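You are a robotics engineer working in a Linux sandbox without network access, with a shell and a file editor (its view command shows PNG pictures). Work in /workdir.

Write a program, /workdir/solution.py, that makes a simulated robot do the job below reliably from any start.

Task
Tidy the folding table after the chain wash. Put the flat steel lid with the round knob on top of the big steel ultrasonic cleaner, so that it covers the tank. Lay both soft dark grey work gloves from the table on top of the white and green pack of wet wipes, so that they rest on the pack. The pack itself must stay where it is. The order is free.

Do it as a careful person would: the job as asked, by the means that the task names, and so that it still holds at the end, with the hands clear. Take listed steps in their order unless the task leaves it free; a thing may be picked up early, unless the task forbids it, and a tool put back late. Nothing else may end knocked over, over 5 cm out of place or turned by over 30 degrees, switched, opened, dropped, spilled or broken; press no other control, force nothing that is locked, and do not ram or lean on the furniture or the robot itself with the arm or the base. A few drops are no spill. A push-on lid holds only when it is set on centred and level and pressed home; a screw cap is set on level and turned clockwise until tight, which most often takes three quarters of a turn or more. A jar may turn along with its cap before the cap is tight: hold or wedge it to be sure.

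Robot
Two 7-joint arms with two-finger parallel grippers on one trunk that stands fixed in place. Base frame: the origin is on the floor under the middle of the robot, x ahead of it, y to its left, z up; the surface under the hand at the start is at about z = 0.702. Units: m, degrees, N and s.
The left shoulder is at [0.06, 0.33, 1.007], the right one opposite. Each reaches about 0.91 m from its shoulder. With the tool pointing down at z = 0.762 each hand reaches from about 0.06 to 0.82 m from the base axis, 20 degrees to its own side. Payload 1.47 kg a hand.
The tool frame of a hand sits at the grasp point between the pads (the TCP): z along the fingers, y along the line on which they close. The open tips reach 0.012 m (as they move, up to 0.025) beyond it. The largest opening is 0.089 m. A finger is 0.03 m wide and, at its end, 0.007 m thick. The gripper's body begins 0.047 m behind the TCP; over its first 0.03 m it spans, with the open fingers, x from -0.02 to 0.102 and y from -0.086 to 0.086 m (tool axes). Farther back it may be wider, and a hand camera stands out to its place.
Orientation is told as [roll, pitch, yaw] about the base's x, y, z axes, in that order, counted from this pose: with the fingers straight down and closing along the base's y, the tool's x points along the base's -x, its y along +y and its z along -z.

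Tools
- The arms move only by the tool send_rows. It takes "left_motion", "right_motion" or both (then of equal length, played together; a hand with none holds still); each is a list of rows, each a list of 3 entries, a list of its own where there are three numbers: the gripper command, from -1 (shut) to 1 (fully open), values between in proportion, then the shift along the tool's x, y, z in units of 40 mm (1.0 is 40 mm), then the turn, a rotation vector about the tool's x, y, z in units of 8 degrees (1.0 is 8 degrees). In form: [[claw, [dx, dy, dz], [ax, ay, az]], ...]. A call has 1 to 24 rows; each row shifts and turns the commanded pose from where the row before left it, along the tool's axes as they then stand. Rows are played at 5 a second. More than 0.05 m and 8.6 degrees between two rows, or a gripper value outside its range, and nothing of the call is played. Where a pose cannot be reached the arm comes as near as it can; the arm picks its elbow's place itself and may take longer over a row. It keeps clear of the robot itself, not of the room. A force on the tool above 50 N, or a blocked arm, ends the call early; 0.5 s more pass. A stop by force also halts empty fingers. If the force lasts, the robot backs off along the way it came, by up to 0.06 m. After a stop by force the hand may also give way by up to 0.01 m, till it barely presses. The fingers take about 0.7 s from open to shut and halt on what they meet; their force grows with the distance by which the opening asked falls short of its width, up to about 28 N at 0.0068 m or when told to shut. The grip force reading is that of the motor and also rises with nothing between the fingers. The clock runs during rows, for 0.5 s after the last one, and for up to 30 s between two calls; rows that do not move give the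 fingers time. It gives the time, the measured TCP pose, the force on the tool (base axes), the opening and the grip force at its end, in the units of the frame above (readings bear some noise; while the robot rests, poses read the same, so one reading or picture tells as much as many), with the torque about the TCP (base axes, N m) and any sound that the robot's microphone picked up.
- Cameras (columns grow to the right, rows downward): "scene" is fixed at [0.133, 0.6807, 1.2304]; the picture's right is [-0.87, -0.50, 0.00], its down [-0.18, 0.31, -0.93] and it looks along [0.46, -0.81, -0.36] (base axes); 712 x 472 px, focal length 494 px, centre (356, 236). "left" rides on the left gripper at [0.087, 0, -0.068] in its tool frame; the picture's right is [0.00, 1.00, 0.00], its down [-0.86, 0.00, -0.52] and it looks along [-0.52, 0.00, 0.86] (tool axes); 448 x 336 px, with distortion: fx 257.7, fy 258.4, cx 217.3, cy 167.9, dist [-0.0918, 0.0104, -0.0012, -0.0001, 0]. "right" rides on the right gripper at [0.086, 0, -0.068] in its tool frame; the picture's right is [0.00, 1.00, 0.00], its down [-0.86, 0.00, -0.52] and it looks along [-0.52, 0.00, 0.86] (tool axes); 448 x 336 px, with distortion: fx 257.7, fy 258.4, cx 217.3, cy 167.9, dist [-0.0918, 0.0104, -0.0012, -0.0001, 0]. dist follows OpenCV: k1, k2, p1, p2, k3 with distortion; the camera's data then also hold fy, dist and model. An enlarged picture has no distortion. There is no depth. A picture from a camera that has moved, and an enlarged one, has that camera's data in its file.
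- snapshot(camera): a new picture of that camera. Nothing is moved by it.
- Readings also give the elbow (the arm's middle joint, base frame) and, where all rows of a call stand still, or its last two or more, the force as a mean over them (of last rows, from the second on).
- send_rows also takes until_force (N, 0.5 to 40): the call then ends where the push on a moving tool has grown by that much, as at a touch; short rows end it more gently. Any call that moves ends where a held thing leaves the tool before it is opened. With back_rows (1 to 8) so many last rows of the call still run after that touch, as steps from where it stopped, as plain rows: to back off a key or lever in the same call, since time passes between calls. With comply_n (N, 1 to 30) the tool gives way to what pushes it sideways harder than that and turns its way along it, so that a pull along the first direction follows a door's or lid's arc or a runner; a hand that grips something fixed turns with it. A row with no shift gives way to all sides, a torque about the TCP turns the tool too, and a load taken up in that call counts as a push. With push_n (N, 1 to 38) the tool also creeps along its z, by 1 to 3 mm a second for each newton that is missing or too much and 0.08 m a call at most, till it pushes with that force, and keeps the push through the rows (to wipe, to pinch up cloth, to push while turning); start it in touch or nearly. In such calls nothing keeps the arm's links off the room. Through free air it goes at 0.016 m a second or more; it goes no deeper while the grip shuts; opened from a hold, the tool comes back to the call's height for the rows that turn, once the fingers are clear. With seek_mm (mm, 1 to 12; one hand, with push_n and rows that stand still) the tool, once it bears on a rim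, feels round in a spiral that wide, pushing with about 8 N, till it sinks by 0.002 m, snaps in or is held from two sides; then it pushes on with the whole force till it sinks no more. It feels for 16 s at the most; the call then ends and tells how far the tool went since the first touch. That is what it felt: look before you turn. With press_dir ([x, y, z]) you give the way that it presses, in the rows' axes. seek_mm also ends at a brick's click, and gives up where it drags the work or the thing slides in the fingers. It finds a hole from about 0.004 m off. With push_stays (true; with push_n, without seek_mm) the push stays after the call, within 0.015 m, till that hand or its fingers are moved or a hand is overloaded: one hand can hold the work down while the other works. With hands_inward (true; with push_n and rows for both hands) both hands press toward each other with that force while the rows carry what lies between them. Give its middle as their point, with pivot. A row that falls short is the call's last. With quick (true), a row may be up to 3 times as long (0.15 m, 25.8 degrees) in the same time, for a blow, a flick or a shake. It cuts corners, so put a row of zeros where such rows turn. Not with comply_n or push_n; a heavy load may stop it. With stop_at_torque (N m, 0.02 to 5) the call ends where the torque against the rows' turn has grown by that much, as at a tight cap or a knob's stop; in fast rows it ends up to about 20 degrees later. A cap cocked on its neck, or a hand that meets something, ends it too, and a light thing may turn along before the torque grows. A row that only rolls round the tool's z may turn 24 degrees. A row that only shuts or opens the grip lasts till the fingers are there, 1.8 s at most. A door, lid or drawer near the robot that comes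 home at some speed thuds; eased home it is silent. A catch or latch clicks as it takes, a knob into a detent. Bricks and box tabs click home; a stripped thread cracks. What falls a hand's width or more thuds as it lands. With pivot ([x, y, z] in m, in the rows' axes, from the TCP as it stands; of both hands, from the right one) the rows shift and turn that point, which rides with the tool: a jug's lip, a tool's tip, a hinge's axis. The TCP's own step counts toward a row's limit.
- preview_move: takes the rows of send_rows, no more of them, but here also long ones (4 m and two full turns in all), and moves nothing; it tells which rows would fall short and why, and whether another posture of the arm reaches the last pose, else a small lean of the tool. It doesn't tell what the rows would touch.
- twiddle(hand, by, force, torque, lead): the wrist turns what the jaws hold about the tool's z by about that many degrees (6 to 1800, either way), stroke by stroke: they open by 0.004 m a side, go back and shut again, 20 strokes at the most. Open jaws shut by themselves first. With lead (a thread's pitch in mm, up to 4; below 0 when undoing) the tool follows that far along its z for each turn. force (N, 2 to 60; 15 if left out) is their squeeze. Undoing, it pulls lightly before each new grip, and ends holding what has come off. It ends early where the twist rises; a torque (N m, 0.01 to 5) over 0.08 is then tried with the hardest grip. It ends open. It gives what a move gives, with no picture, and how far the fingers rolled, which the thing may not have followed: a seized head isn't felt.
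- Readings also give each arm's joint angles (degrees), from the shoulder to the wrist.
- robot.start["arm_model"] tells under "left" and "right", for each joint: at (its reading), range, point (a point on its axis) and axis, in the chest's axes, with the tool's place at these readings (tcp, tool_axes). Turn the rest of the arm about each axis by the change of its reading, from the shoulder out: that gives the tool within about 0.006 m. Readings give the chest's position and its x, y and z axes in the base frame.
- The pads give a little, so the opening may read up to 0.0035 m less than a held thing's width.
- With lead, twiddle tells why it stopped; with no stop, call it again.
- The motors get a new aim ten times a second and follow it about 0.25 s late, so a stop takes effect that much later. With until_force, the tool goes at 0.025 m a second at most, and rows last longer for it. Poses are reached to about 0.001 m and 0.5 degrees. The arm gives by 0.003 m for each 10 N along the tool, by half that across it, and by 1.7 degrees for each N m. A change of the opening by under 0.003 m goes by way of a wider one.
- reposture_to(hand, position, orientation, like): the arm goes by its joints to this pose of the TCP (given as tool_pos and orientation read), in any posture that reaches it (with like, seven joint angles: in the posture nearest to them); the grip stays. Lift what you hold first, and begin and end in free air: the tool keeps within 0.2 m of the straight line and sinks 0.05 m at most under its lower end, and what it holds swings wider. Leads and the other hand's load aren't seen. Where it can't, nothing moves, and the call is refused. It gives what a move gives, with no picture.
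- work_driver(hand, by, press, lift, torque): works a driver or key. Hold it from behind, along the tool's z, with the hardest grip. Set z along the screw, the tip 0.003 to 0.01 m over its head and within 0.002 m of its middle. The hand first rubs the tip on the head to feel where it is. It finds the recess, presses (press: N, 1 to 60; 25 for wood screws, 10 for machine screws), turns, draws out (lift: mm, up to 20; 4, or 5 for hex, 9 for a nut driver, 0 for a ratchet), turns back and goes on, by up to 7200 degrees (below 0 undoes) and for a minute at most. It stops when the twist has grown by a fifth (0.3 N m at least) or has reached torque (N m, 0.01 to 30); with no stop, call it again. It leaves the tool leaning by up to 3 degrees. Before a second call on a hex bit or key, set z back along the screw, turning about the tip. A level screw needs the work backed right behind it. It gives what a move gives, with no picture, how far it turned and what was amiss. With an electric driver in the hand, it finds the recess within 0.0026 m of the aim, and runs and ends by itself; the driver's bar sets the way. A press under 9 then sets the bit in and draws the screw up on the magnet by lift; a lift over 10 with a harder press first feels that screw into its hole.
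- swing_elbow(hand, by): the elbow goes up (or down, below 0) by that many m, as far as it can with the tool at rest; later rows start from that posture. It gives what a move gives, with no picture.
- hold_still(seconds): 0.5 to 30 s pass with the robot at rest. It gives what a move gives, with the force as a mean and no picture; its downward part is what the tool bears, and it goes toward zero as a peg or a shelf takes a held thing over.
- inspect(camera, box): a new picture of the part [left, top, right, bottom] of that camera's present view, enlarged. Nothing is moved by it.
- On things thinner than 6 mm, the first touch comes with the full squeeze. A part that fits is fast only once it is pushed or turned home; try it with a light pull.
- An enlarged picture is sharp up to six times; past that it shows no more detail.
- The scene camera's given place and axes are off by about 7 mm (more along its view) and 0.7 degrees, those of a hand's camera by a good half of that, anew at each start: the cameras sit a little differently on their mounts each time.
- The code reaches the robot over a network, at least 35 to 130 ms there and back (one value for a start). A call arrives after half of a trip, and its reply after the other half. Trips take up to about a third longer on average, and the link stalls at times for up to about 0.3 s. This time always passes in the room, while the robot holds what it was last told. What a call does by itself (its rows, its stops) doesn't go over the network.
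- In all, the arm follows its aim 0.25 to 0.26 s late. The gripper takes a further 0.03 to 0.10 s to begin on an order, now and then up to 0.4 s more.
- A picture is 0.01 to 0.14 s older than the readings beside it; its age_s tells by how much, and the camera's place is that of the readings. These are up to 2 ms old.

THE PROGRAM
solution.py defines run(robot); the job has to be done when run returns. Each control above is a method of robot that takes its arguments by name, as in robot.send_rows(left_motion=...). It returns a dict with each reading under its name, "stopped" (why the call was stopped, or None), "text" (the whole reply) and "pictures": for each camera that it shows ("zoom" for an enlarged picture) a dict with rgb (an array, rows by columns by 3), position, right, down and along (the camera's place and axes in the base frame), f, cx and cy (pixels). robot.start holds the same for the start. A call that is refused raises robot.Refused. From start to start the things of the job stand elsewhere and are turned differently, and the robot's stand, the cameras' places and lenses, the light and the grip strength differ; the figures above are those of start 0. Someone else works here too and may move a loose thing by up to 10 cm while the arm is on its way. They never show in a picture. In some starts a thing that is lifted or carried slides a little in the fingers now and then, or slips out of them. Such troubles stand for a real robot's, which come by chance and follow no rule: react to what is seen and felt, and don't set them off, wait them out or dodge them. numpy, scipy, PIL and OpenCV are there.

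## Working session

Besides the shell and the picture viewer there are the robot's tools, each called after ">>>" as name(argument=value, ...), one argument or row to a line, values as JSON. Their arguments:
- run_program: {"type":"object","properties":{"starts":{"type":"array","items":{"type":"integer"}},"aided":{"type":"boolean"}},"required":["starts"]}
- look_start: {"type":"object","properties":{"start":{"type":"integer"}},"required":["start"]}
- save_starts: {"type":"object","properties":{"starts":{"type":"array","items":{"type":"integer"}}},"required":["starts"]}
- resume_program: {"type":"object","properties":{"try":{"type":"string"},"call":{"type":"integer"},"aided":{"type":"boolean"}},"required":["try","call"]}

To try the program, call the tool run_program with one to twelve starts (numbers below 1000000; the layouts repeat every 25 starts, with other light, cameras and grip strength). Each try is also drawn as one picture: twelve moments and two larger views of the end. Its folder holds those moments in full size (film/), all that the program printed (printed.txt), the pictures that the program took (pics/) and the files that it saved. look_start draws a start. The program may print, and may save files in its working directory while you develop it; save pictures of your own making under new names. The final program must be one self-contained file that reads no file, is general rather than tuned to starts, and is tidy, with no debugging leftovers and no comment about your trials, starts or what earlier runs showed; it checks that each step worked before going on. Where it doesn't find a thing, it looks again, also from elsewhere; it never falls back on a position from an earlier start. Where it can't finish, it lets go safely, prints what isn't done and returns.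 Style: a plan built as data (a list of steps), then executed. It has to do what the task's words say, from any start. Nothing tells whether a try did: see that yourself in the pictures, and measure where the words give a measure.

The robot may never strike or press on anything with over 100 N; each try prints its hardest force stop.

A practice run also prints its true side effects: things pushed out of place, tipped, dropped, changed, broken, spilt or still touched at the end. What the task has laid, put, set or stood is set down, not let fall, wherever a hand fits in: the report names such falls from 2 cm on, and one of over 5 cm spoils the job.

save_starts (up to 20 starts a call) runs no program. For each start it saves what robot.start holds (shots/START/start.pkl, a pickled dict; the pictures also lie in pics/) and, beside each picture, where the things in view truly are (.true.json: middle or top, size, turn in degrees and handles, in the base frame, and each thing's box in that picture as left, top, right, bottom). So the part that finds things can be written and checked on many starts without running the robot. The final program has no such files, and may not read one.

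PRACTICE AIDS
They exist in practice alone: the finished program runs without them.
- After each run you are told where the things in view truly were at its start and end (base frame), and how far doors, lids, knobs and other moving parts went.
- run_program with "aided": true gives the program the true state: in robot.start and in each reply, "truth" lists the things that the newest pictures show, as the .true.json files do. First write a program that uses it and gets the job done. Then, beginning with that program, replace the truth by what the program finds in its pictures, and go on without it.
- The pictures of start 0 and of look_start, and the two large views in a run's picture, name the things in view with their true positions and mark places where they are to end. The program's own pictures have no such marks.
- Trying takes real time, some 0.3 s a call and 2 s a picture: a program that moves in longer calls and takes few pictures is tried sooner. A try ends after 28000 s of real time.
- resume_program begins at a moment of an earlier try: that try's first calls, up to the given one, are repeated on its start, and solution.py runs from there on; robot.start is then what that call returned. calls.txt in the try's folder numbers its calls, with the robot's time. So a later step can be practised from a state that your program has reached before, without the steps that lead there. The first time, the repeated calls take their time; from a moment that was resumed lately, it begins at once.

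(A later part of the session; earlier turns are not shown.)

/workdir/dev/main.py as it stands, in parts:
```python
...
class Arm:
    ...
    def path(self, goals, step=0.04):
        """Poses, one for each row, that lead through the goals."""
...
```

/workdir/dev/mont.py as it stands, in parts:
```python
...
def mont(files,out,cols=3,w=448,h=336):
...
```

>>> run_program(
  starts=[20001,21003,22006,23008,24009,25012,26014,27016,28018,29020,30022,31007],
)

```text
start 20001: the program ran to its end; ended at 167 s after 95 calls; force stops 0; side effects: none; picture: runs/045_start20001/film.png
truly, at the start (base frame, m): steel lid middle [0.608, -0.35, 0.716], turned -90.0 degrees; cleaner rim top [0.718, -0.061, 0.964], turned -88.0 degrees; work glove middle [0.506, 0.204, 0.726]; wet wipes pack middle [0.45, 0.005, 0.744], turned 174.0 degrees; work glove middle [0.501, 0.212, 0.71]; wipes flap middle [0.441, -0.005, 0.791], turned to -0.0 degrees (shut 0.0, open 150.0); wire dipping basket middle [0.655, 0.209, 0.97], turned -90.0 degrees; time button middle [0.635, -0.125, 0.802], slid to -0.0 (shut 0.0, open 0.002); run button middle [0.634, -0.088, 0.802], slid to -0.0 (shut 0.0, open 0.002)
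truly, at the end (base frame, m): steel lid middle [0.717, -0.059, 0.969], turned 2.0 degrees; cleaner rim top [0.718, -0.061, 0.964], turned -88.0 degrees; work glove middle [0.441, -0.031, 0.8]; wet wipes pack middle [0.45, 0.005, 0.744], turned 174.0 degrees; work glove middle [0.445, 0.034, 0.81]; wire dipping basket middle [0.655, 0.209, 0.97], turned -90.0 degrees
truly, parts that move: wipes flap turns from 0 (shut) to 150 (open) degrees: -0 at the start, -0 to -0 on the way, -0 at the end; time button slides from 0 (shut) to 2 (open) mm: -0 at the start, -0 to -0 on the way, -0 at the end; run button slides from 0 (shut) to 2 (open) mm: -0 at the start, -0 to -0 on the way, -0 at the end; drain valve turns from 0 (shut) to 90 (open) degrees: -0 at the start, -0 to -0 on the way, -0 at the end; seventeen chain link turns from 0 (shut) to 80 (open) degrees: -0 at the start, -0 to -0 on the way, -0 at the end; fifteen chain link turns from 0 (shut) to 80 (open) degrees: -0 at the start, -0 to -0 on the way, -0 at the end; nineteen chain link turns from 0 (shut) to 80 (open) degrees: -0 at the start, -0 to -0 on the way, -0 at the end; thirteen chain link turns from 0 (shut) to 80 (open) degrees: -0 at the start, -0 to -0 on the way, -0 at the end
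The lid covers the tank and both gloves lie on the pack.

start 21003: the program ran to its end; ended at 167 s after 96 calls; force stops 0; side effects: none; picture: runs/045_start21003/film.png
truly, at the start (base frame, m): steel lid middle [0.459, -0.474, 0.716], turned -81.0 degrees; cleaner rim top [0.718, -0.061, 0.964], turned -88.0 degrees; work glove middle [0.506, 0.204, 0.726]; wet wipes pack middle [0.343, -0.062, 0.744], turned -7.0 degrees; work glove middle [0.501, 0.212, 0.71]; wire dipping basket middle [0.655, 0.209, 0.97], turned -90.0 degrees; wipes flap middle [0.352, -0.052, 0.791], turned to -0.0 degrees (shut 0.0, open 150.0); dome lid middle [0.655, 0.209, 0.833], turned -90.0 degrees; heat button middle [0.631, 0.007, 0.802], slid to -0.0 (shut 0.0, open 0.002); length of bicycle chain middle [0.456, -0.2, 0.705], turned 0.0 degrees; temperature button middle [0.632, -0.031, 0.802], slid to -0.0 (shut 0.0, open 0.002); twenty-four chain link middle [0.469, -0.247, 0.705], turned to -0.0 degrees (shut 0.0, open 80.0); time button middle [0.635, -0.125, 0.802], slid to -0.0 (shut 0.0, open 0.002)
truly, at the end (base frame, m): steel lid middle [0.718, -0.061, 0.969], turned 2.0 degrees; work glove middle [0.342, -0.107, 0.798]; wet wipes pack middle [0.343, -0.062, 0.744], turned -7.0 degrees; work glove middle [0.342, -0.032, 0.807]; wire dipping basket middle [0.655, 0.209, 0.97], turned -90.0 degrees
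truly, parts that move: wipes flap turns from 0 (shut) to 150 (open) degrees: -0 at the start, -0 to -0 on the way, -0 at the end; heat button slides from 0 (shut) to 2 (open) mm: -0 at the start, -0 to -0 on the way, -0 at the end; temperature button slides from 0 (shut) to 2 (open) mm: -0 at the start, -0 to -0 on the way, -0 at the end; twenty-four chain link turns from 0 (shut) to 80 (open) degrees: -0 at the start, -0 to -0 on the way, -0 at the end; time button slides from 0 (shut) to 2 (open) mm: -0 at the start, -0 to -0 on the way, -0 at the end; twenty-three chain link turns from 0 (shut) to 80 (open) degrees: 0 at the start, 0 to 0 on the way, 0 at the end; twenty-one chain link turns from 0 (shut) to 80 (open) degrees: 0 at the start, 0 to 0 on the way, 0 at the end; nineteen chain link turns from 0 (shut) to 80 (open) degrees: -0 at the start, -0 to -0 on the way, -0 at the end
The lid covers the tank and both gloves lie on the pack.

start 22006: the program ran to its end; ended at 165 s after 96 calls; force stops 0; side effects: none; picture: runs/045_start22006/film.png
truly, at the start (base frame, m): steel lid middle [0.608, -0.35, 0.716], turned -90.0 degrees; cleaner rim top [0.718, -0.061, 0.964], turned -88.0 degrees; work glove middle [0.506, 0.204, 0.726]; wet wipes pack middle [0.415, -0.023, 0.744], turned -18.0 degrees; work glove middle [0.501, 0.212, 0.71]; wipes flap middle [0.426, -0.015, 0.791], turned to -0.0 degrees (shut 0.0, open 150.0); wire dipping basket middle [0.655, 0.209, 0.97], turned -90.0 degrees; time button middle [0.635, -0.125, 0.802], slid to -0.0 (shut 0.0, open 0.002); run button middle [0.634, -0.088, 0.802], slid to -0.0 (shut 0.0, open 0.002); length of bicycle chain middle [0.456, -0.2, 0.705], turned 0.0 degrees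; three chain link middle [0.482, -0.2, 0.705], turned to -0.0 degrees (shut 0.0, open 80.0); temperature button middle [0.632, -0.031, 0.802], slid to -0.0 (shut 0.0, open 0.002); twenty-four chain link middle [0.469, -0.247, 0.705], turned to -0.0 degrees (shut 0.0, open 80.0); five chain link middle [0.507, -0.2, 0.705], turned to -0.0 degrees (shut 0.0, open 80.0); twenty-three chain link middle [0.482, -0.247, 0.705], turned to 0.0 degrees (shut 0.0, open 80.0); heat button middle [0.631, 0.007, 0.802], slid to -0.0 (shut 0.0, open 0.002)
truly, at the end (base frame, m): steel lid middle [0.718, -0.061, 0.969], turned 2.0 degrees; cleaner rim top [0.718, -0.061, 0.964], turned -88.0 degrees; work glove middle [0.405, -0.061, 0.799]; wet wipes pack middle [0.415, -0.023, 0.744], turned -18.0 degrees; work glove middle [0.416, 0.006, 0.809]; wire dipping basket middle [0.655, 0.209, 0.97], turned -90.0 degrees
truly, parts that move: wipes flap turns from 0 (shut) to 150 (open) degrees: -0 at the start, -0 to -0 on the way, -0 at the end; time button slides from 0 (shut) to 2 (open) mm: -0 at the start, -0 to -0 on the way, -0 at the end; run button slides from 0 (shut) to 2 (open) mm: -0 at the start, -0 to -0 on the way, -0 at the end; three chain link turns from 0 (shut) to 80 (open) degrees: -0 at the start, -0 to -0 on the way, -0 at the end; temperature button slides from 0 (shut) to 2 (open) mm: -0 at the start, -0 to -0 on the way, -0 at the end; twenty-four chain link turns from 0 (shut) to 80 (open) degrees: -0 at the start, -0 to -0 on the way, -0 at the end; five chain link turns from 0 (shut) to 80 (open) degrees: -0 at the start, -0 to -0 on the way, -0 at the end; twenty-three chain link turns from 0 (shut) to 80 (open) degrees: 0 at the start, 0 to 0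 on the way, 0 at the end
The lid covers the tank and both gloves lie on the pack.

start 23008: the program ran to its end; ended at 177 s after 98 calls; force stops 0; side effects: none; picture: runs/045_start23008/film.png
truly, at the start (base frame, m): steel lid middle [0.658, -0.35, 0.716], turned -90.0 degrees; cleaner rim top [0.768, -0.061, 0.964], turned -88.0 degrees; work glove middle [0.556, 0.204, 0.726]; wet wipes pack middle [0.371, 0.033, 0.744], turned 113.0 degrees; work glove middle [0.551, 0.212, 0.71]; wipes flap middle [0.358, 0.036, 0.791], turned to -0.0 degrees (shut 0.0, open 150.0); wire dipping basket middle [0.705, 0.209, 0.97], turned -90.0 degrees
truly, at the end (base frame, m): steel lid middle [0.768, -0.06, 0.969], turned 2.0 degrees; cleaner rim top [0.768, -0.061, 0.964], turned -88.0 degrees; work glove middle [0.344, 0.011, 0.8]; wet wipes pack middle [0.371, 0.033, 0.744], turned 113.0 degrees; work glove middle [0.396, 0.052, 0.809]
truly, parts that move: wipes flap turns from 0 (shut) to 150 (open) degrees: -0 at the start, -0 to -0 on the way, -0 at the end; drain valve turns from 0 (shut) to 90 (open) degrees: -0 at the start, -0 to -0 on the way, -0 at the end; nineteen chain link turns from 0 (shut) to 80 (open) degrees: -0 at the start, -0 to -0 on the way, -0 at the end; twenty-one chain link turns from 0 (shut) to 80 (open) degrees: 0 at the start, 0 to 0 on the way, 0 at the end; twenty-three chain link turns from 0 (shut) to 80 (open) degrees: 0 at the start, 0 to 0 on the way, 0 at the end; twenty-four chain link turns from 0 (shut) to 80 (open) degrees: -0 at the start, -0 to -0 on the way, -0 at the end; five chain link turns from 0 (shut) to 80 (open) degrees: -0 at the start, -0 to -0 on the way, -0 at the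 end; three chain link turns from 0 (shut) to 80 (open) degrees: -0 at the start, -0 to -0 on the way, -0 at the end
The lid covers the tank and both gloves lie on the pack.

start 24009: the program ran to its end; ended at 156 s after 94 calls; force stops 0; side effects: none; picture: runs/045_start24009/film.png
truly, at the start (base frame, m): steel lid middle [0.608, -0.35, 0.716], turned -90.0 degrees; cleaner rim top [0.718, -0.061, 0.964], turned -88.0 degrees; work glove middle [0.506, 0.204, 0.726]; wet wipes pack middle [0.436, -0.07, 0.744], turned -6.0 degrees; work glove middle [0.501, 0.212, 0.71]; wire dipping basket middle [0.655, 0.209, 0.97], turned -90.0 degrees; wipes flap middle [0.445, -0.06, 0.791], turned to -0.0 degrees (shut 0.0, open 150.0); dome lid middle [0.655, 0.209, 0.833], turned -90.0 degrees; heat button middle [0.631, 0.007, 0.802], slid to -0.0 (shut 0.0, open 0.002); time button middle [0.635, -0.125, 0.802], slid to -0.0 (shut 0.0, open 0.002); length of bicycle chain middle [0.456, -0.2, 0.705], turned 0.0 degrees; run button middle [0.634, -0.088, 0.802], slid to -0.0 (shut 0.0, open 0.002); three chain link middle [0.482, -0.2, 0.705], turned to -0.0 degrees (shut 0.0, open 80.0); temperature button middle [0.632, -0.031, 0.802], slid to -0.0 (shut 0.0, open 0.002); twenty-four chain link middle [0.469, -0.247, 0.705], turned to -0.0 degrees (shut 0.0, open 80.0); twenty-three chain link middle [0.482, -0.247, 0.705], turned to 0.0 degrees (shut 0.0, open 80.0)
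truly, at the end (base frame, m): steel lid middle [0.717, -0.062, 0.969], turned 2.0 degrees; cleaner rim top [0.718, -0.061, 0.964], turned -88.0 degrees; work glove middle [0.429, -0.105, 0.799]; wet wipes pack middle [0.436, -0.07, 0.744], turned -6.0 degrees; work glove middle [0.43, -0.04, 0.81]; wire dipping basket middle [0.655, 0.209, 0.97], turned -90.0 degrees
truly, parts that move: wipes flap turns from 0 (shut) to 150 (open) degrees: -0 at the start, -0 to -0 on the way, -0 at the end; heat button slides from 0 (shut) to 2 (open) mm: -0 at the start, -0 to -0 on the way, -0 at the end; time button slides from 0 (shut) to 2 (open) mm: -0 at the start, -0 to -0 on the way, -0 at the end; run button slides from 0 (shut) to 2 (open) mm: -0 at the start, -0 to -0 on the way, -0 at the end; three chain link turns from 0 (shut) to 80 (open) degrees: -0 at the start, -0 to -0 on the way, -0 at the end; temperature button slides from 0 (shut) to 2 (open) mm: -0 at the start, -0 to -0 on the way, -0 at the end; twenty-four chain link turns from 0 (shut) to 80 (open) degrees: -0 at the start, -0 to -0 on the way, -0 at the end; twenty-three chain link turns from 0 (shut) to 80 (open) degrees: 0 at the start, 0 to 0 on the way, 0 at the end
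The lid covers the tank and both gloves lie on the pack.

start 25012: the program ran to its end; ended at 158 s after 93 calls; force stops 0; side effects: none; picture: runs/045_start25012/film.png
truly, at the start (base frame, m): steel lid middle [0.608, -0.35, 0.716], turned -90.0 degrees; cleaner rim top [0.718, -0.061, 0.964], turned -88.0 degrees; work glove middle [0.506, 0.204, 0.726]; wet wipes pack middle [0.393, -0.071, 0.744], turned -161.0 degrees; work glove middle [0.501, 0.212, 0.71]; wire dipping basket middle [0.655, 0.209, 0.97], turned -90.0 degrees; wipes flap middle [0.389, -0.084, 0.791], turned to -0.0 degrees (shut 0.0, open 150.0); dome lid middle [0.655, 0.209, 0.833], turned -90.0 degrees; heat button middle [0.631, 0.007, 0.802], slid to -0.0 (shut 0.0, open 0.002)
truly, at the end (base frame, m): steel lid middle [0.719, -0.063, 0.969], turned 2.0 degrees; cleaner rim top [0.718, -0.061, 0.964], turned -88.0 degrees; work glove middle [0.403, -0.104, 0.8]; wet wipes pack middle [0.393, -0.071, 0.744], turned -161.0 degrees; work glove middle [0.37, -0.052, 0.811]; wire dipping basket middle [0.655, 0.209, 0.97], turned -90.0 degrees
truly, parts that move: wipes flap turns from 0 (shut) to 150 (open) degrees: -0 at the start, -0 to -0 on the way, -0 at the end; heat button slides from 0 (shut) to 2 (open) mm: -0 at the start, -0 to -0 on the way, -0 at the end; drain valve turns from 0 (shut) to 90 (open) degrees: -0 at the start, -0 to -0 on the way, -0 at the end; time button slides from 0 (shut) to 2 (open) mm: -0 at the start, -0 to -0 on the way, -0 at the end; run button slides from 0 (shut) to 2 (open) mm: -0 at the start, -0 to -0 on the way, -0 at the end; fifteen chain link turns from 0 (shut) to 80 (open) degrees: -0 at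 the start, -0 to -0 on the way, -0 at the end; seventeen chain link turns from 0 (shut) to 80 (open) degrees: -0 at the start, -0 to -0 on the way, -0 at the end; nineteen chain link turns from 0 (shut) to 80 (open) degrees: -0 at the start, -0 to -0 on the way, -0 at the end
The lid covers the tank and both gloves lie on the pack.

start 26014: the program ran to its end; ended at 191 s after 108 calls; force stops 0; side effects: none; picture: runs/045_start26014/film.png
truly, at the start (base frame, m): steel lid middle [0.366, -0.398, 0.716], turned -107.0 degrees; cleaner rim top [0.718, -0.111, 0.964], turned -88.0 degrees; work glove middle [0.506, 0.154, 0.726]; wet wipes pack middle [0.317, 0.018, 0.744], turned -77.0 degrees; work glove middle [0.501, 0.162, 0.71]; wire dipping basket middle [0.655, 0.159, 0.97], turned -90.0 degrees; wipes flap middle [0.329, 0.013, 0.791], turned to -0.0 degrees (shut 0.0, open 150.0); dome lid middle [0.655, 0.159, 0.833], turned -90.0 degrees; heat button middle [0.631, -0.043, 0.802], slid to -0.0 (shut 0.0, open 0.002)
truly, at the end (base frame, m): steel lid middle [0.719, -0.112, 0.969], turned 2.0 degrees; cleaner rim top [0.718, -0.111, 0.964], turned -88.0 degrees; work glove middle [0.284, 0.003, 0.8]; wet wipes pack middle [0.317, 0.018, 0.744], turned -77.0 degrees; work glove middle [0.343, 0.032, 0.809]
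truly, parts that move: wipes flap turns from 0 (shut) to 150 (open) degrees: -0 at the start, -0 to -0 on the way, -0 at the end; heat button slides from 0 (shut) to 2 (open) mm: -0 at the start, -0 to -0 on the way, -0 at the end; twenty-four chain link turns from 0 (shut) to 80 (open) degrees: -0 at the start, -0 to -0 on the way, -0 at the end; twenty-three chain link turns from 0 (shut) to 80 (open) degrees: 0 at the start, 0 to 0 on the way, 0 at the end; twenty-one chain link turns from 0 (shut) to 80 (open) degrees: 0 at the start, 0 to 0 on the way, 0 at the end; three chain link turns from 0 (shut) to 80 (open) degrees: -0 at the start, -0 to -0 on the way, -0 at the end; five chain link turns from 0 (shut) to 80 (open) degrees: -0 at the start, -0 to -0 on the way, -0 at the end; nineteen chain link turns from 0 (shut) to 80 (open) degrees: -0 at the start, -0 to -0 on the way, -0 at the end
The lid covers the tank and both gloves lie on the pack.

start 27016: the program ran to its end; ended at 187 s after 107 calls; force stops 0; side effects: none; picture: runs/045_start27016/film.png
truly, at the start (base frame, m): steel lid middle [0.426, -0.455, 0.716], turned -129.0 degrees; cleaner rim top [0.718, -0.061, 0.964], turned -88.0 degrees; work glove middle [0.506, 0.204, 0.726]; wet wipes pack middle [0.459, -0.049, 0.744], turned -34.0 degrees; work glove middle [0.501, 0.212, 0.71]; wire dipping basket middle [0.655, 0.209, 0.97], turned -90.0 degrees; wipes flap middle [0.472, -0.044, 0.791], turned to -0.0 degrees (shut 0.0, open 150.0)
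truly, at the end (base frame, m): steel lid middle [0.719, -0.063, 0.969], turned 2.0 degrees; cleaner rim top [0.718, -0.061, 0.964], turned -88.0 degrees; work glove middle [0.44, -0.074, 0.799]; wet wipes pack middle [0.459, -0.049, 0.744], turned -34.0 degrees; work glove middle [0.467, -0.017, 0.81]; wire dipping basket middle [0.655, 0.209, 0.97], turned -90.0 degrees
truly, parts that move: wipes flap turns from 0 (shut) to 150 (open) degrees: -0 at the start, -0 to -0 on the way, -0 at the end; twenty-four chain link turns from 0 (shut) to 80 (open) degrees: -0 at the start, -0 to -0 on the way, -0 at the end; twenty-three chain link turns from 0 (shut) to 80 (open) degrees: 0 at the start, 0 to 0 on the way, 0 at the end; twenty-one chain link turns from 0 (shut) to 80 (open) degrees: 0 at the start, 0 to 0 on the way, 0 at the end; nineteen chain link turns from 0 (shut) to 80 (open) degrees: -0 at the start, -0 to -0 on the way, -0 at the end; seventeen chain link turns from 0 (shut) to 80 (open) degrees: -0 at the start, -0 to -0 on the way, -0 at the end; three chain link turns from 0 (shut) to 80 (open) degrees: -0 at the start, -0 to -0 on the way, -0 at the end; five chain link turns from 0 (shut) to 80 (open) degrees: -0 at the start, -0 to -0 on the way, -0 at the end
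The lid covers the tank and both gloves lie on the pack.

start 28018: the program ran to its end; ended at 161 s after 95 calls; force stops 0; side effects: none; picture: runs/045_start28018/film.png
truly, at the start (base frame, m): steel lid middle [0.608, -0.35, 0.716], turned -90.0 degrees; cleaner rim top [0.718, -0.061, 0.964], turned -88.0 degrees; work glove middle [0.506, 0.204, 0.726]; wet wipes pack middle [0.355, -0.091, 0.744], turned 6.0 degrees; work glove middle [0.501, 0.212, 0.71]; wipes flap middle [0.362, -0.079, 0.791], turned to -0.0 degrees (shut 0.0, open 150.0); wire dipping basket middle [0.655, 0.209, 0.97], turned -90.0 degrees; time button middle [0.635, -0.125, 0.802], slid to -0.0 (shut 0.0, open 0.002); run button middle [0.634, -0.088, 0.802], slid to -0.0 (shut 0.0, open 0.002); heat button middle [0.631, 0.007, 0.802], slid to -0.0 (shut 0.0, open 0.002); dome lid middle [0.655, 0.209, 0.833], turned -90.0 degrees; length of bicycle chain middle [0.456, -0.2, 0.705], turned 0.0 degrees; hotter button middle [0.596, 0.124, 0.765], slid to -0.0 (shut 0.0, open 0.002); three chain link middle [0.482, -0.2, 0.705], turned to -0.0 degrees (shut 0.0, open 80.0); temperature button middle [0.632, -0.031, 0.802], slid to -0.0 (shut 0.0, open 0.002); twenty-four chain link middle [0.469, -0.247, 0.705], turned to -0.0 degrees (shut 0.0, open 80.0)
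truly, at the end (base frame, m): steel lid middle [0.718, -0.06, 0.969], turned 2.0 degrees; work glove middle [0.354, -0.125, 0.799]; wet wipes pack middle [0.355, -0.091, 0.744], turned 6.0 degrees; work glove middle [0.343, -0.064, 0.81]; wire dipping basket middle [0.655, 0.209, 0.97], turned -90.0 degrees
truly, parts that move: wipes flap turns from 0 (shut) to 150 (open) degrees: -0 at the start, -0 to -0 on the way, -0 at the end; time button slides from 0 (shut) to 2 (open) mm: -0 at the start, -0 to -0 on the way, -0 at the end; run button slides from 0 (shut) to 2 (open) mm: -0 at the start, -0 to -0 on the way, -0 at the end; heat button slides from 0 (shut) to 2 (open) mm: -0 at the start, -0 to -0 on the way, -0 at the end; hotter button slides from 0 (shut) to 2 (open) mm: -0 at the start, -0 to -0 on the way, -0 at the end; three chain link turns from 0 (shut) to 80 (open) degrees: -0 at the start, -0 to -0 on the way, -0 at the end; temperature button slides from 0 (shut) to 2 (open) mm: -0 at the start, -0 to -0 on the way, -0 at the end; twenty-four chain link turns from 0 (shut) to 80 (open) degrees: -0 at the start, -0 to -0 on the way, -0 at the end
The lid covers the tank and both gloves lie on the pack.

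start 29020: the program ran to its end; ended at 163 s after 95 calls; force stops 0; side effects: none; picture: runs/045_start29020/film.png
truly, at the start (base frame, m): steel lid middle [0.508, -0.421, 0.716], turned 110.0 degrees; cleaner rim top [0.718, -0.061, 0.964], turned -88.0 degrees; work glove middle [0.506, 0.204, 0.726]; wet wipes pack middle [0.471, -0.021, 0.744], turned -2.0 degrees; work glove middle [0.501, 0.212, 0.71]; wire dipping basket middle [0.655, 0.209, 0.97], turned -90.0 degrees
truly, at the end (base frame, m): steel lid middle [0.718, -0.063, 0.969], turned -178.0 degrees; cleaner rim top [0.718, -0.061, 0.964], turned -88.0 degrees; work glove middle [0.474, -0.054, 0.8]; wet wipes pack middle [0.471, -0.021, 0.744], turned -2.0 degrees; work glove middle [0.468, 0.01, 0.81]; wire dipping basket middle [0.655, 0.209, 0.97], turned -90.0 degrees
truly, parts that move: twenty-three chain link turns from 0 (shut) to 80 (open) degrees: 0 at the start, 0 to 0 on the way, 0 at the end; twenty-four chain link turns from 0 (shut) to 80 (open) degrees: -0 at the start, -0 to -0 on the way, -0 at the end; twenty-one chain link turns from 0 (shut) to 80 (open) degrees: 0 at the start, 0 to 0 on the way, 0 at the end; nineteen chain link turns from 0 (shut) to 80 (open) degrees: -0 at the start, -0 to -0 on the way, -0 at the end; seventeen chain link turns from 0 (shut) to 80 (open) degrees: -0 at the start, -0 to -0 on the way, -0 at the end; fifteen chain link turns from 0 (shut) to 80 (open) degrees: -0 at the start, -0 to -0 on the way, -0 at the end; three chain link turns from 0 (shut) to 80 (open) degrees: -0 at the start, -0 to -0 on the way, -0 at the end; five chain link turns from 0 (shut) to 80 (open) degrees: -0 at the start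, -0 to -0 on the way, -0 at the end
The lid covers the tank and both gloves lie on the pack.

start 30022: the program ran to its end; ended at 220 s after 129 calls; force stops 0; side effects: none; picture: runs/045_start30022/film.png
truly, at the start (base frame, m): steel lid middle [0.413, -0.376, 0.716], turned 92.0 degrees; cleaner rim top [0.718, 0.039, 0.964], turned -88.0 degrees; work glove middle [0.506, 0.304, 0.726]; wet wipes pack middle [0.336, 0.112, 0.744], turned 85.0 degrees; work glove middle [0.501, 0.312, 0.71]; wipes flap middle [0.326, 0.121, 0.791], turned to -0.0 degrees (shut 0.0, open 150.0); wire dipping basket middle [0.655, 0.309, 0.97], turned -90.0 degrees
truly, at the end (base frame, m): steel lid middle [0.717, 0.038, 0.969], turned -178.0 degrees; cleaner rim top [0.718, 0.039, 0.964], turned -88.0 degrees; work glove middle [0.369, 0.104, 0.799]; wet wipes pack middle [0.336, 0.112, 0.744], turned 85.0 degrees; work glove middle [0.304, 0.107, 0.809]; wire dipping basket middle [0.655, 0.309, 0.97], turned -90.0 degrees; wipes flap middle [0.326, 0.121, 0.791], turned to -0.0 degrees (shut 0.0, open 150.0)
truly, parts that move: wipes flap turns from 0 (shut) to 150 (open) degrees: -0 at the start, -0 to -0 on the way, -0 at the end; twenty-four chain link turns from 0 (shut) to 80 (open) degrees: -0 at the start, -0 to -0 on the way, -0 at the end; twenty-three chain link turns from 0 (shut) to 80 (open) degrees: 0 at the start, 0 to 0 on the way, 0 at the end; twenty-one chain link turns from 0 (shut) to 80 (open) degrees: 0 at the start, 0 to 0 on the way, 0 at the end; nineteen chain link turns from 0 (shut) to 80 (open) degrees: -0 at the start, -0 to -0 on the way, -0 at the end; seventeen chain link turns from 0 (shut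) to 80 (open) degrees: -0 at the start, -0 to -0 on the way, -0 at the end; three chain link turns from 0 (shut) to 80 (open) degrees: -0 at the start, -0 to -0 on the way, -0 at the end; five chain link turns from 0 (shut) to 80 (open) degrees: -0 at the start, -0 to -0 on the way, -0 at the end
put the lid on the cleaner: the lid is not where it was
The lid covers the tank and both gloves lie on the pack.

start 31007: the program ran to its end; ended at 193 s after 110 calls; force stops 0; side effects: none; picture: runs/045_start31007/film.png
truly, at the start (base frame, m): steel lid middle [0.608, -0.35, 0.716], turned -90.0 degrees; cleaner rim top [0.718, -0.061, 0.964], turned -88.0 degrees; work glove middle [0.506, 0.204, 0.726]; wet wipes pack middle [0.342, 0.034, 0.744], turned -101.0 degrees; work glove middle [0.501, 0.212, 0.71]; wipes flap middle [0.351, 0.024, 0.791], turned to -0.0 degrees (shut 0.0, open 150.0); wire dipping basket middle [0.655, 0.209, 0.97], turned -90.0 degrees; time button middle [0.635, -0.125, 0.802], slid to -0.0 (shut 0.0, open 0.002); run button middle [0.634, -0.088, 0.802], slid to -0.0 (shut 0.0, open 0.002); temperature button middle [0.632, -0.031, 0.802], slid to -0.0 (shut 0.0, open 0.002); length of bicycle chain middle [0.456, -0.2, 0.705], turned 0.0 degrees; heat button middle [0.631, 0.007, 0.802], slid to -0.0 (shut 0.0, open 0.002); three chain link middle [0.482, -0.2, 0.705], turned to -0.0 degrees (shut 0.0, open 80.0); twenty-four chain link middle [0.469, -0.247, 0.705], turned to -0.0 degrees (shut 0.0, open 80.0); five chain link middle [0.507, -0.2, 0.705], turned to -0.0 degrees (shut 0.0, open 80.0); twenty-three chain link middle [0.482, -0.247, 0.705], turned to 0.0 degrees (shut 0.0, open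 80.0)
truly, at the end (base frame, m): steel lid middle [0.718, -0.061, 0.969], turned 2.0 degrees; cleaner rim top [0.718, -0.061, 0.964], turned -88.0 degrees; work glove middle [0.374, 0.027, 0.8]; wet wipes pack middle [0.342, 0.034, 0.744], turned -101.0 degrees; work glove middle [0.309, 0.033, 0.81]; wire dipping basket middle [0.655, 0.209, 0.97], turned -90.0 degrees
truly, parts that move: wipes flap turns from 0 (shut) to 150 (open) degrees: -0 at the start, -0 to -0 on the way, -0 at the end; time button slides from 0 (shut) to 2 (open) mm: -0 at the start, -0 to -0 on the way, -0 at the end; run button slides from 0 (shut) to 2 (open) mm: -0 at the start, -0 to -0 on the way, -0 at the end; temperature button slides from 0 (shut) to 2 (open) mm: -0 at the start, -0 to -0 on the way, -0 at the end; heat button slides from 0 (shut) to 2 (open) mm: -0 at the start, -0 to -0 on the way, -0 at the end; three chain link turns from 0 (shut) to 80 (open) degrees: -0 at the start, -0 to -0 on the way, -0 at the end; twenty-four chain link turns from 0 (shut) to 80 (open) degrees: -0 at the start, -0 to -0 on the way, -0 at the end; five chain link turns from 0 (shut) to 80 (open) degrees: -0 at the start, -0 to -0 on the way, -0 at the end
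The lid covers the tank and both gloves lie on the pack.
```

View /workdir/runs/045_start30022/film.png

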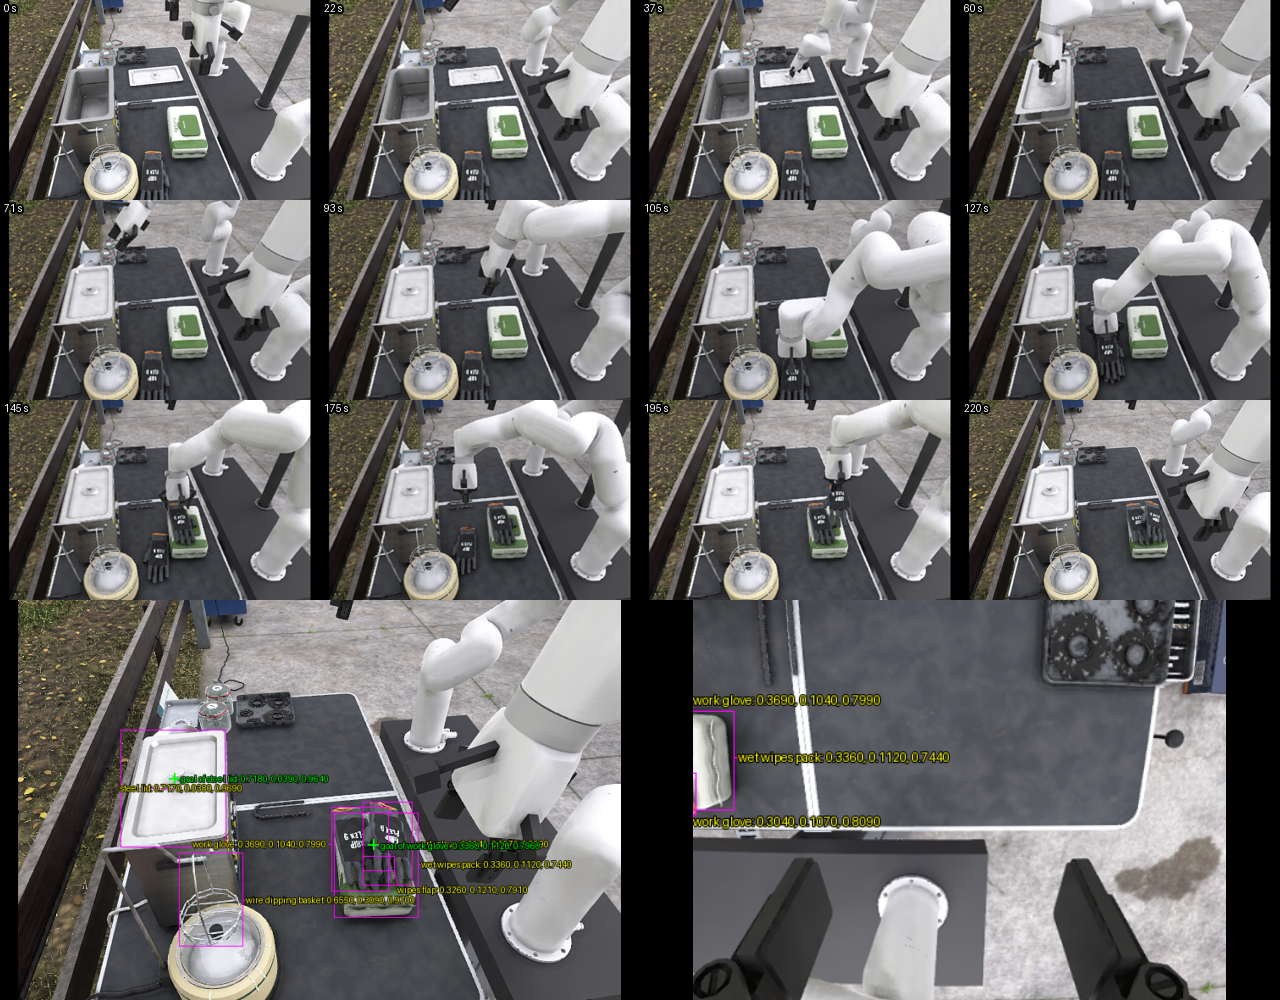

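```bash
cd /workdir; ls runs/045_start30022 runs/045_start30022/film; ls runs/045_start30022/pics | tail -8; cat dev/mont.py
```

```text
runs/045_start30022:
calls.txt
film
film.png
pics
printed.txt
solution.py

runs/045_start30022/film:
00_0s.png
01_22s.png
02_37s.png
03_60s.png
04_71s.png
05_93s.png
06_105s.png
07_127s.png
08_145s.png
09_175s.png
10_195s.png
11_220s.png
134_left.json
134_left.png
138_left.json
138_left.png
151_left.json
151_left.png
154_right.json
154_right.png
import sys,cv2,numpy as np,os
def mont(files,out,cols=3,w=448,h=336):
    ims=[]
    for f in files:
        im=cv2.imread(f) if isinstance(f,str) else f
        s=min(w/im.shape[1],h/im.shape[0]); im=cv2.resize(im,None,fx=s,fy=s,interpolation=cv2.INTER_AREA if s<1 else cv2.INTER_CUBIC)
        c=np.zeros((h,w,3),np.uint8); c[:im.shape[0],:im.shape[1]]=im[:h,:w]
        if isinstance(f,str): cv2.putText(c,os.path.basename(f)[:-4],(4,14),0,0.5,(0,0,255),1)
        ims.append(c)
    while len(ims)%cols: ims.append(np.zeros((h,w,3),np.uint8))
    cv2.imwrite(out,np.vstack([np.hstack(ims[i:i+cols]) for i in range(0,len(ims),cols)]))
if __name__=='__main__':
    cols=int(sys.argv[1]); w=int(sys.argv[2]); mont(sys.argv[3:],'/workdir/dev/m.png',cols,w,w*3//4)
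```

```bash
cd /workdir; python - <<'E'
import glob,cv2,sys
sys.path.insert(0,'dev')
from mont import mont
ims=[]
for d in sorted(glob.glob('runs/045_start*')):
    im=cv2.imread(glob.glob(d+'/film/11_*')[0]); 
    h,w=im.shape[:2]; im=im[int(.2*h):,int(.1*w):int(.85*w)].copy()
    cv2.putText(im,d[-5:],(4,20),0,0.7,(0,0,255),2); ims.append(im)
print(ims[0].shape)
mont(ims,'dev/m.png',4,420,300)
E
sed -n 14,36p runs/045_start30022/calls.txt | cut -c1-150
```

```text
(320, 480, 3)
14 24.2 s send_rows
15 24.3 s snapshot
16 24.7 s snapshot
17 29.6 s send_rows
18 29.6 s snapshot
19 31.0 s send_rows
20 31.1 s snapshot
21 33.2 s send_rows
22 33.2 s snapshot
23 34.2 s send_rows
24 37.2 s send_rows
25 37.3 s snapshot
26 39.4 s hold_still
27 41.3 s send_rows
28 41.3 s snapshot
29 43.7 s send_rows
30 43.7 s snapshot
31 45.8 s send_rows
32 45.8 s snapshot
33 46.9 s send_rows
34 49.8 s send_rows
35 49.9 s snapshot
36 51.7 s send_rows
```

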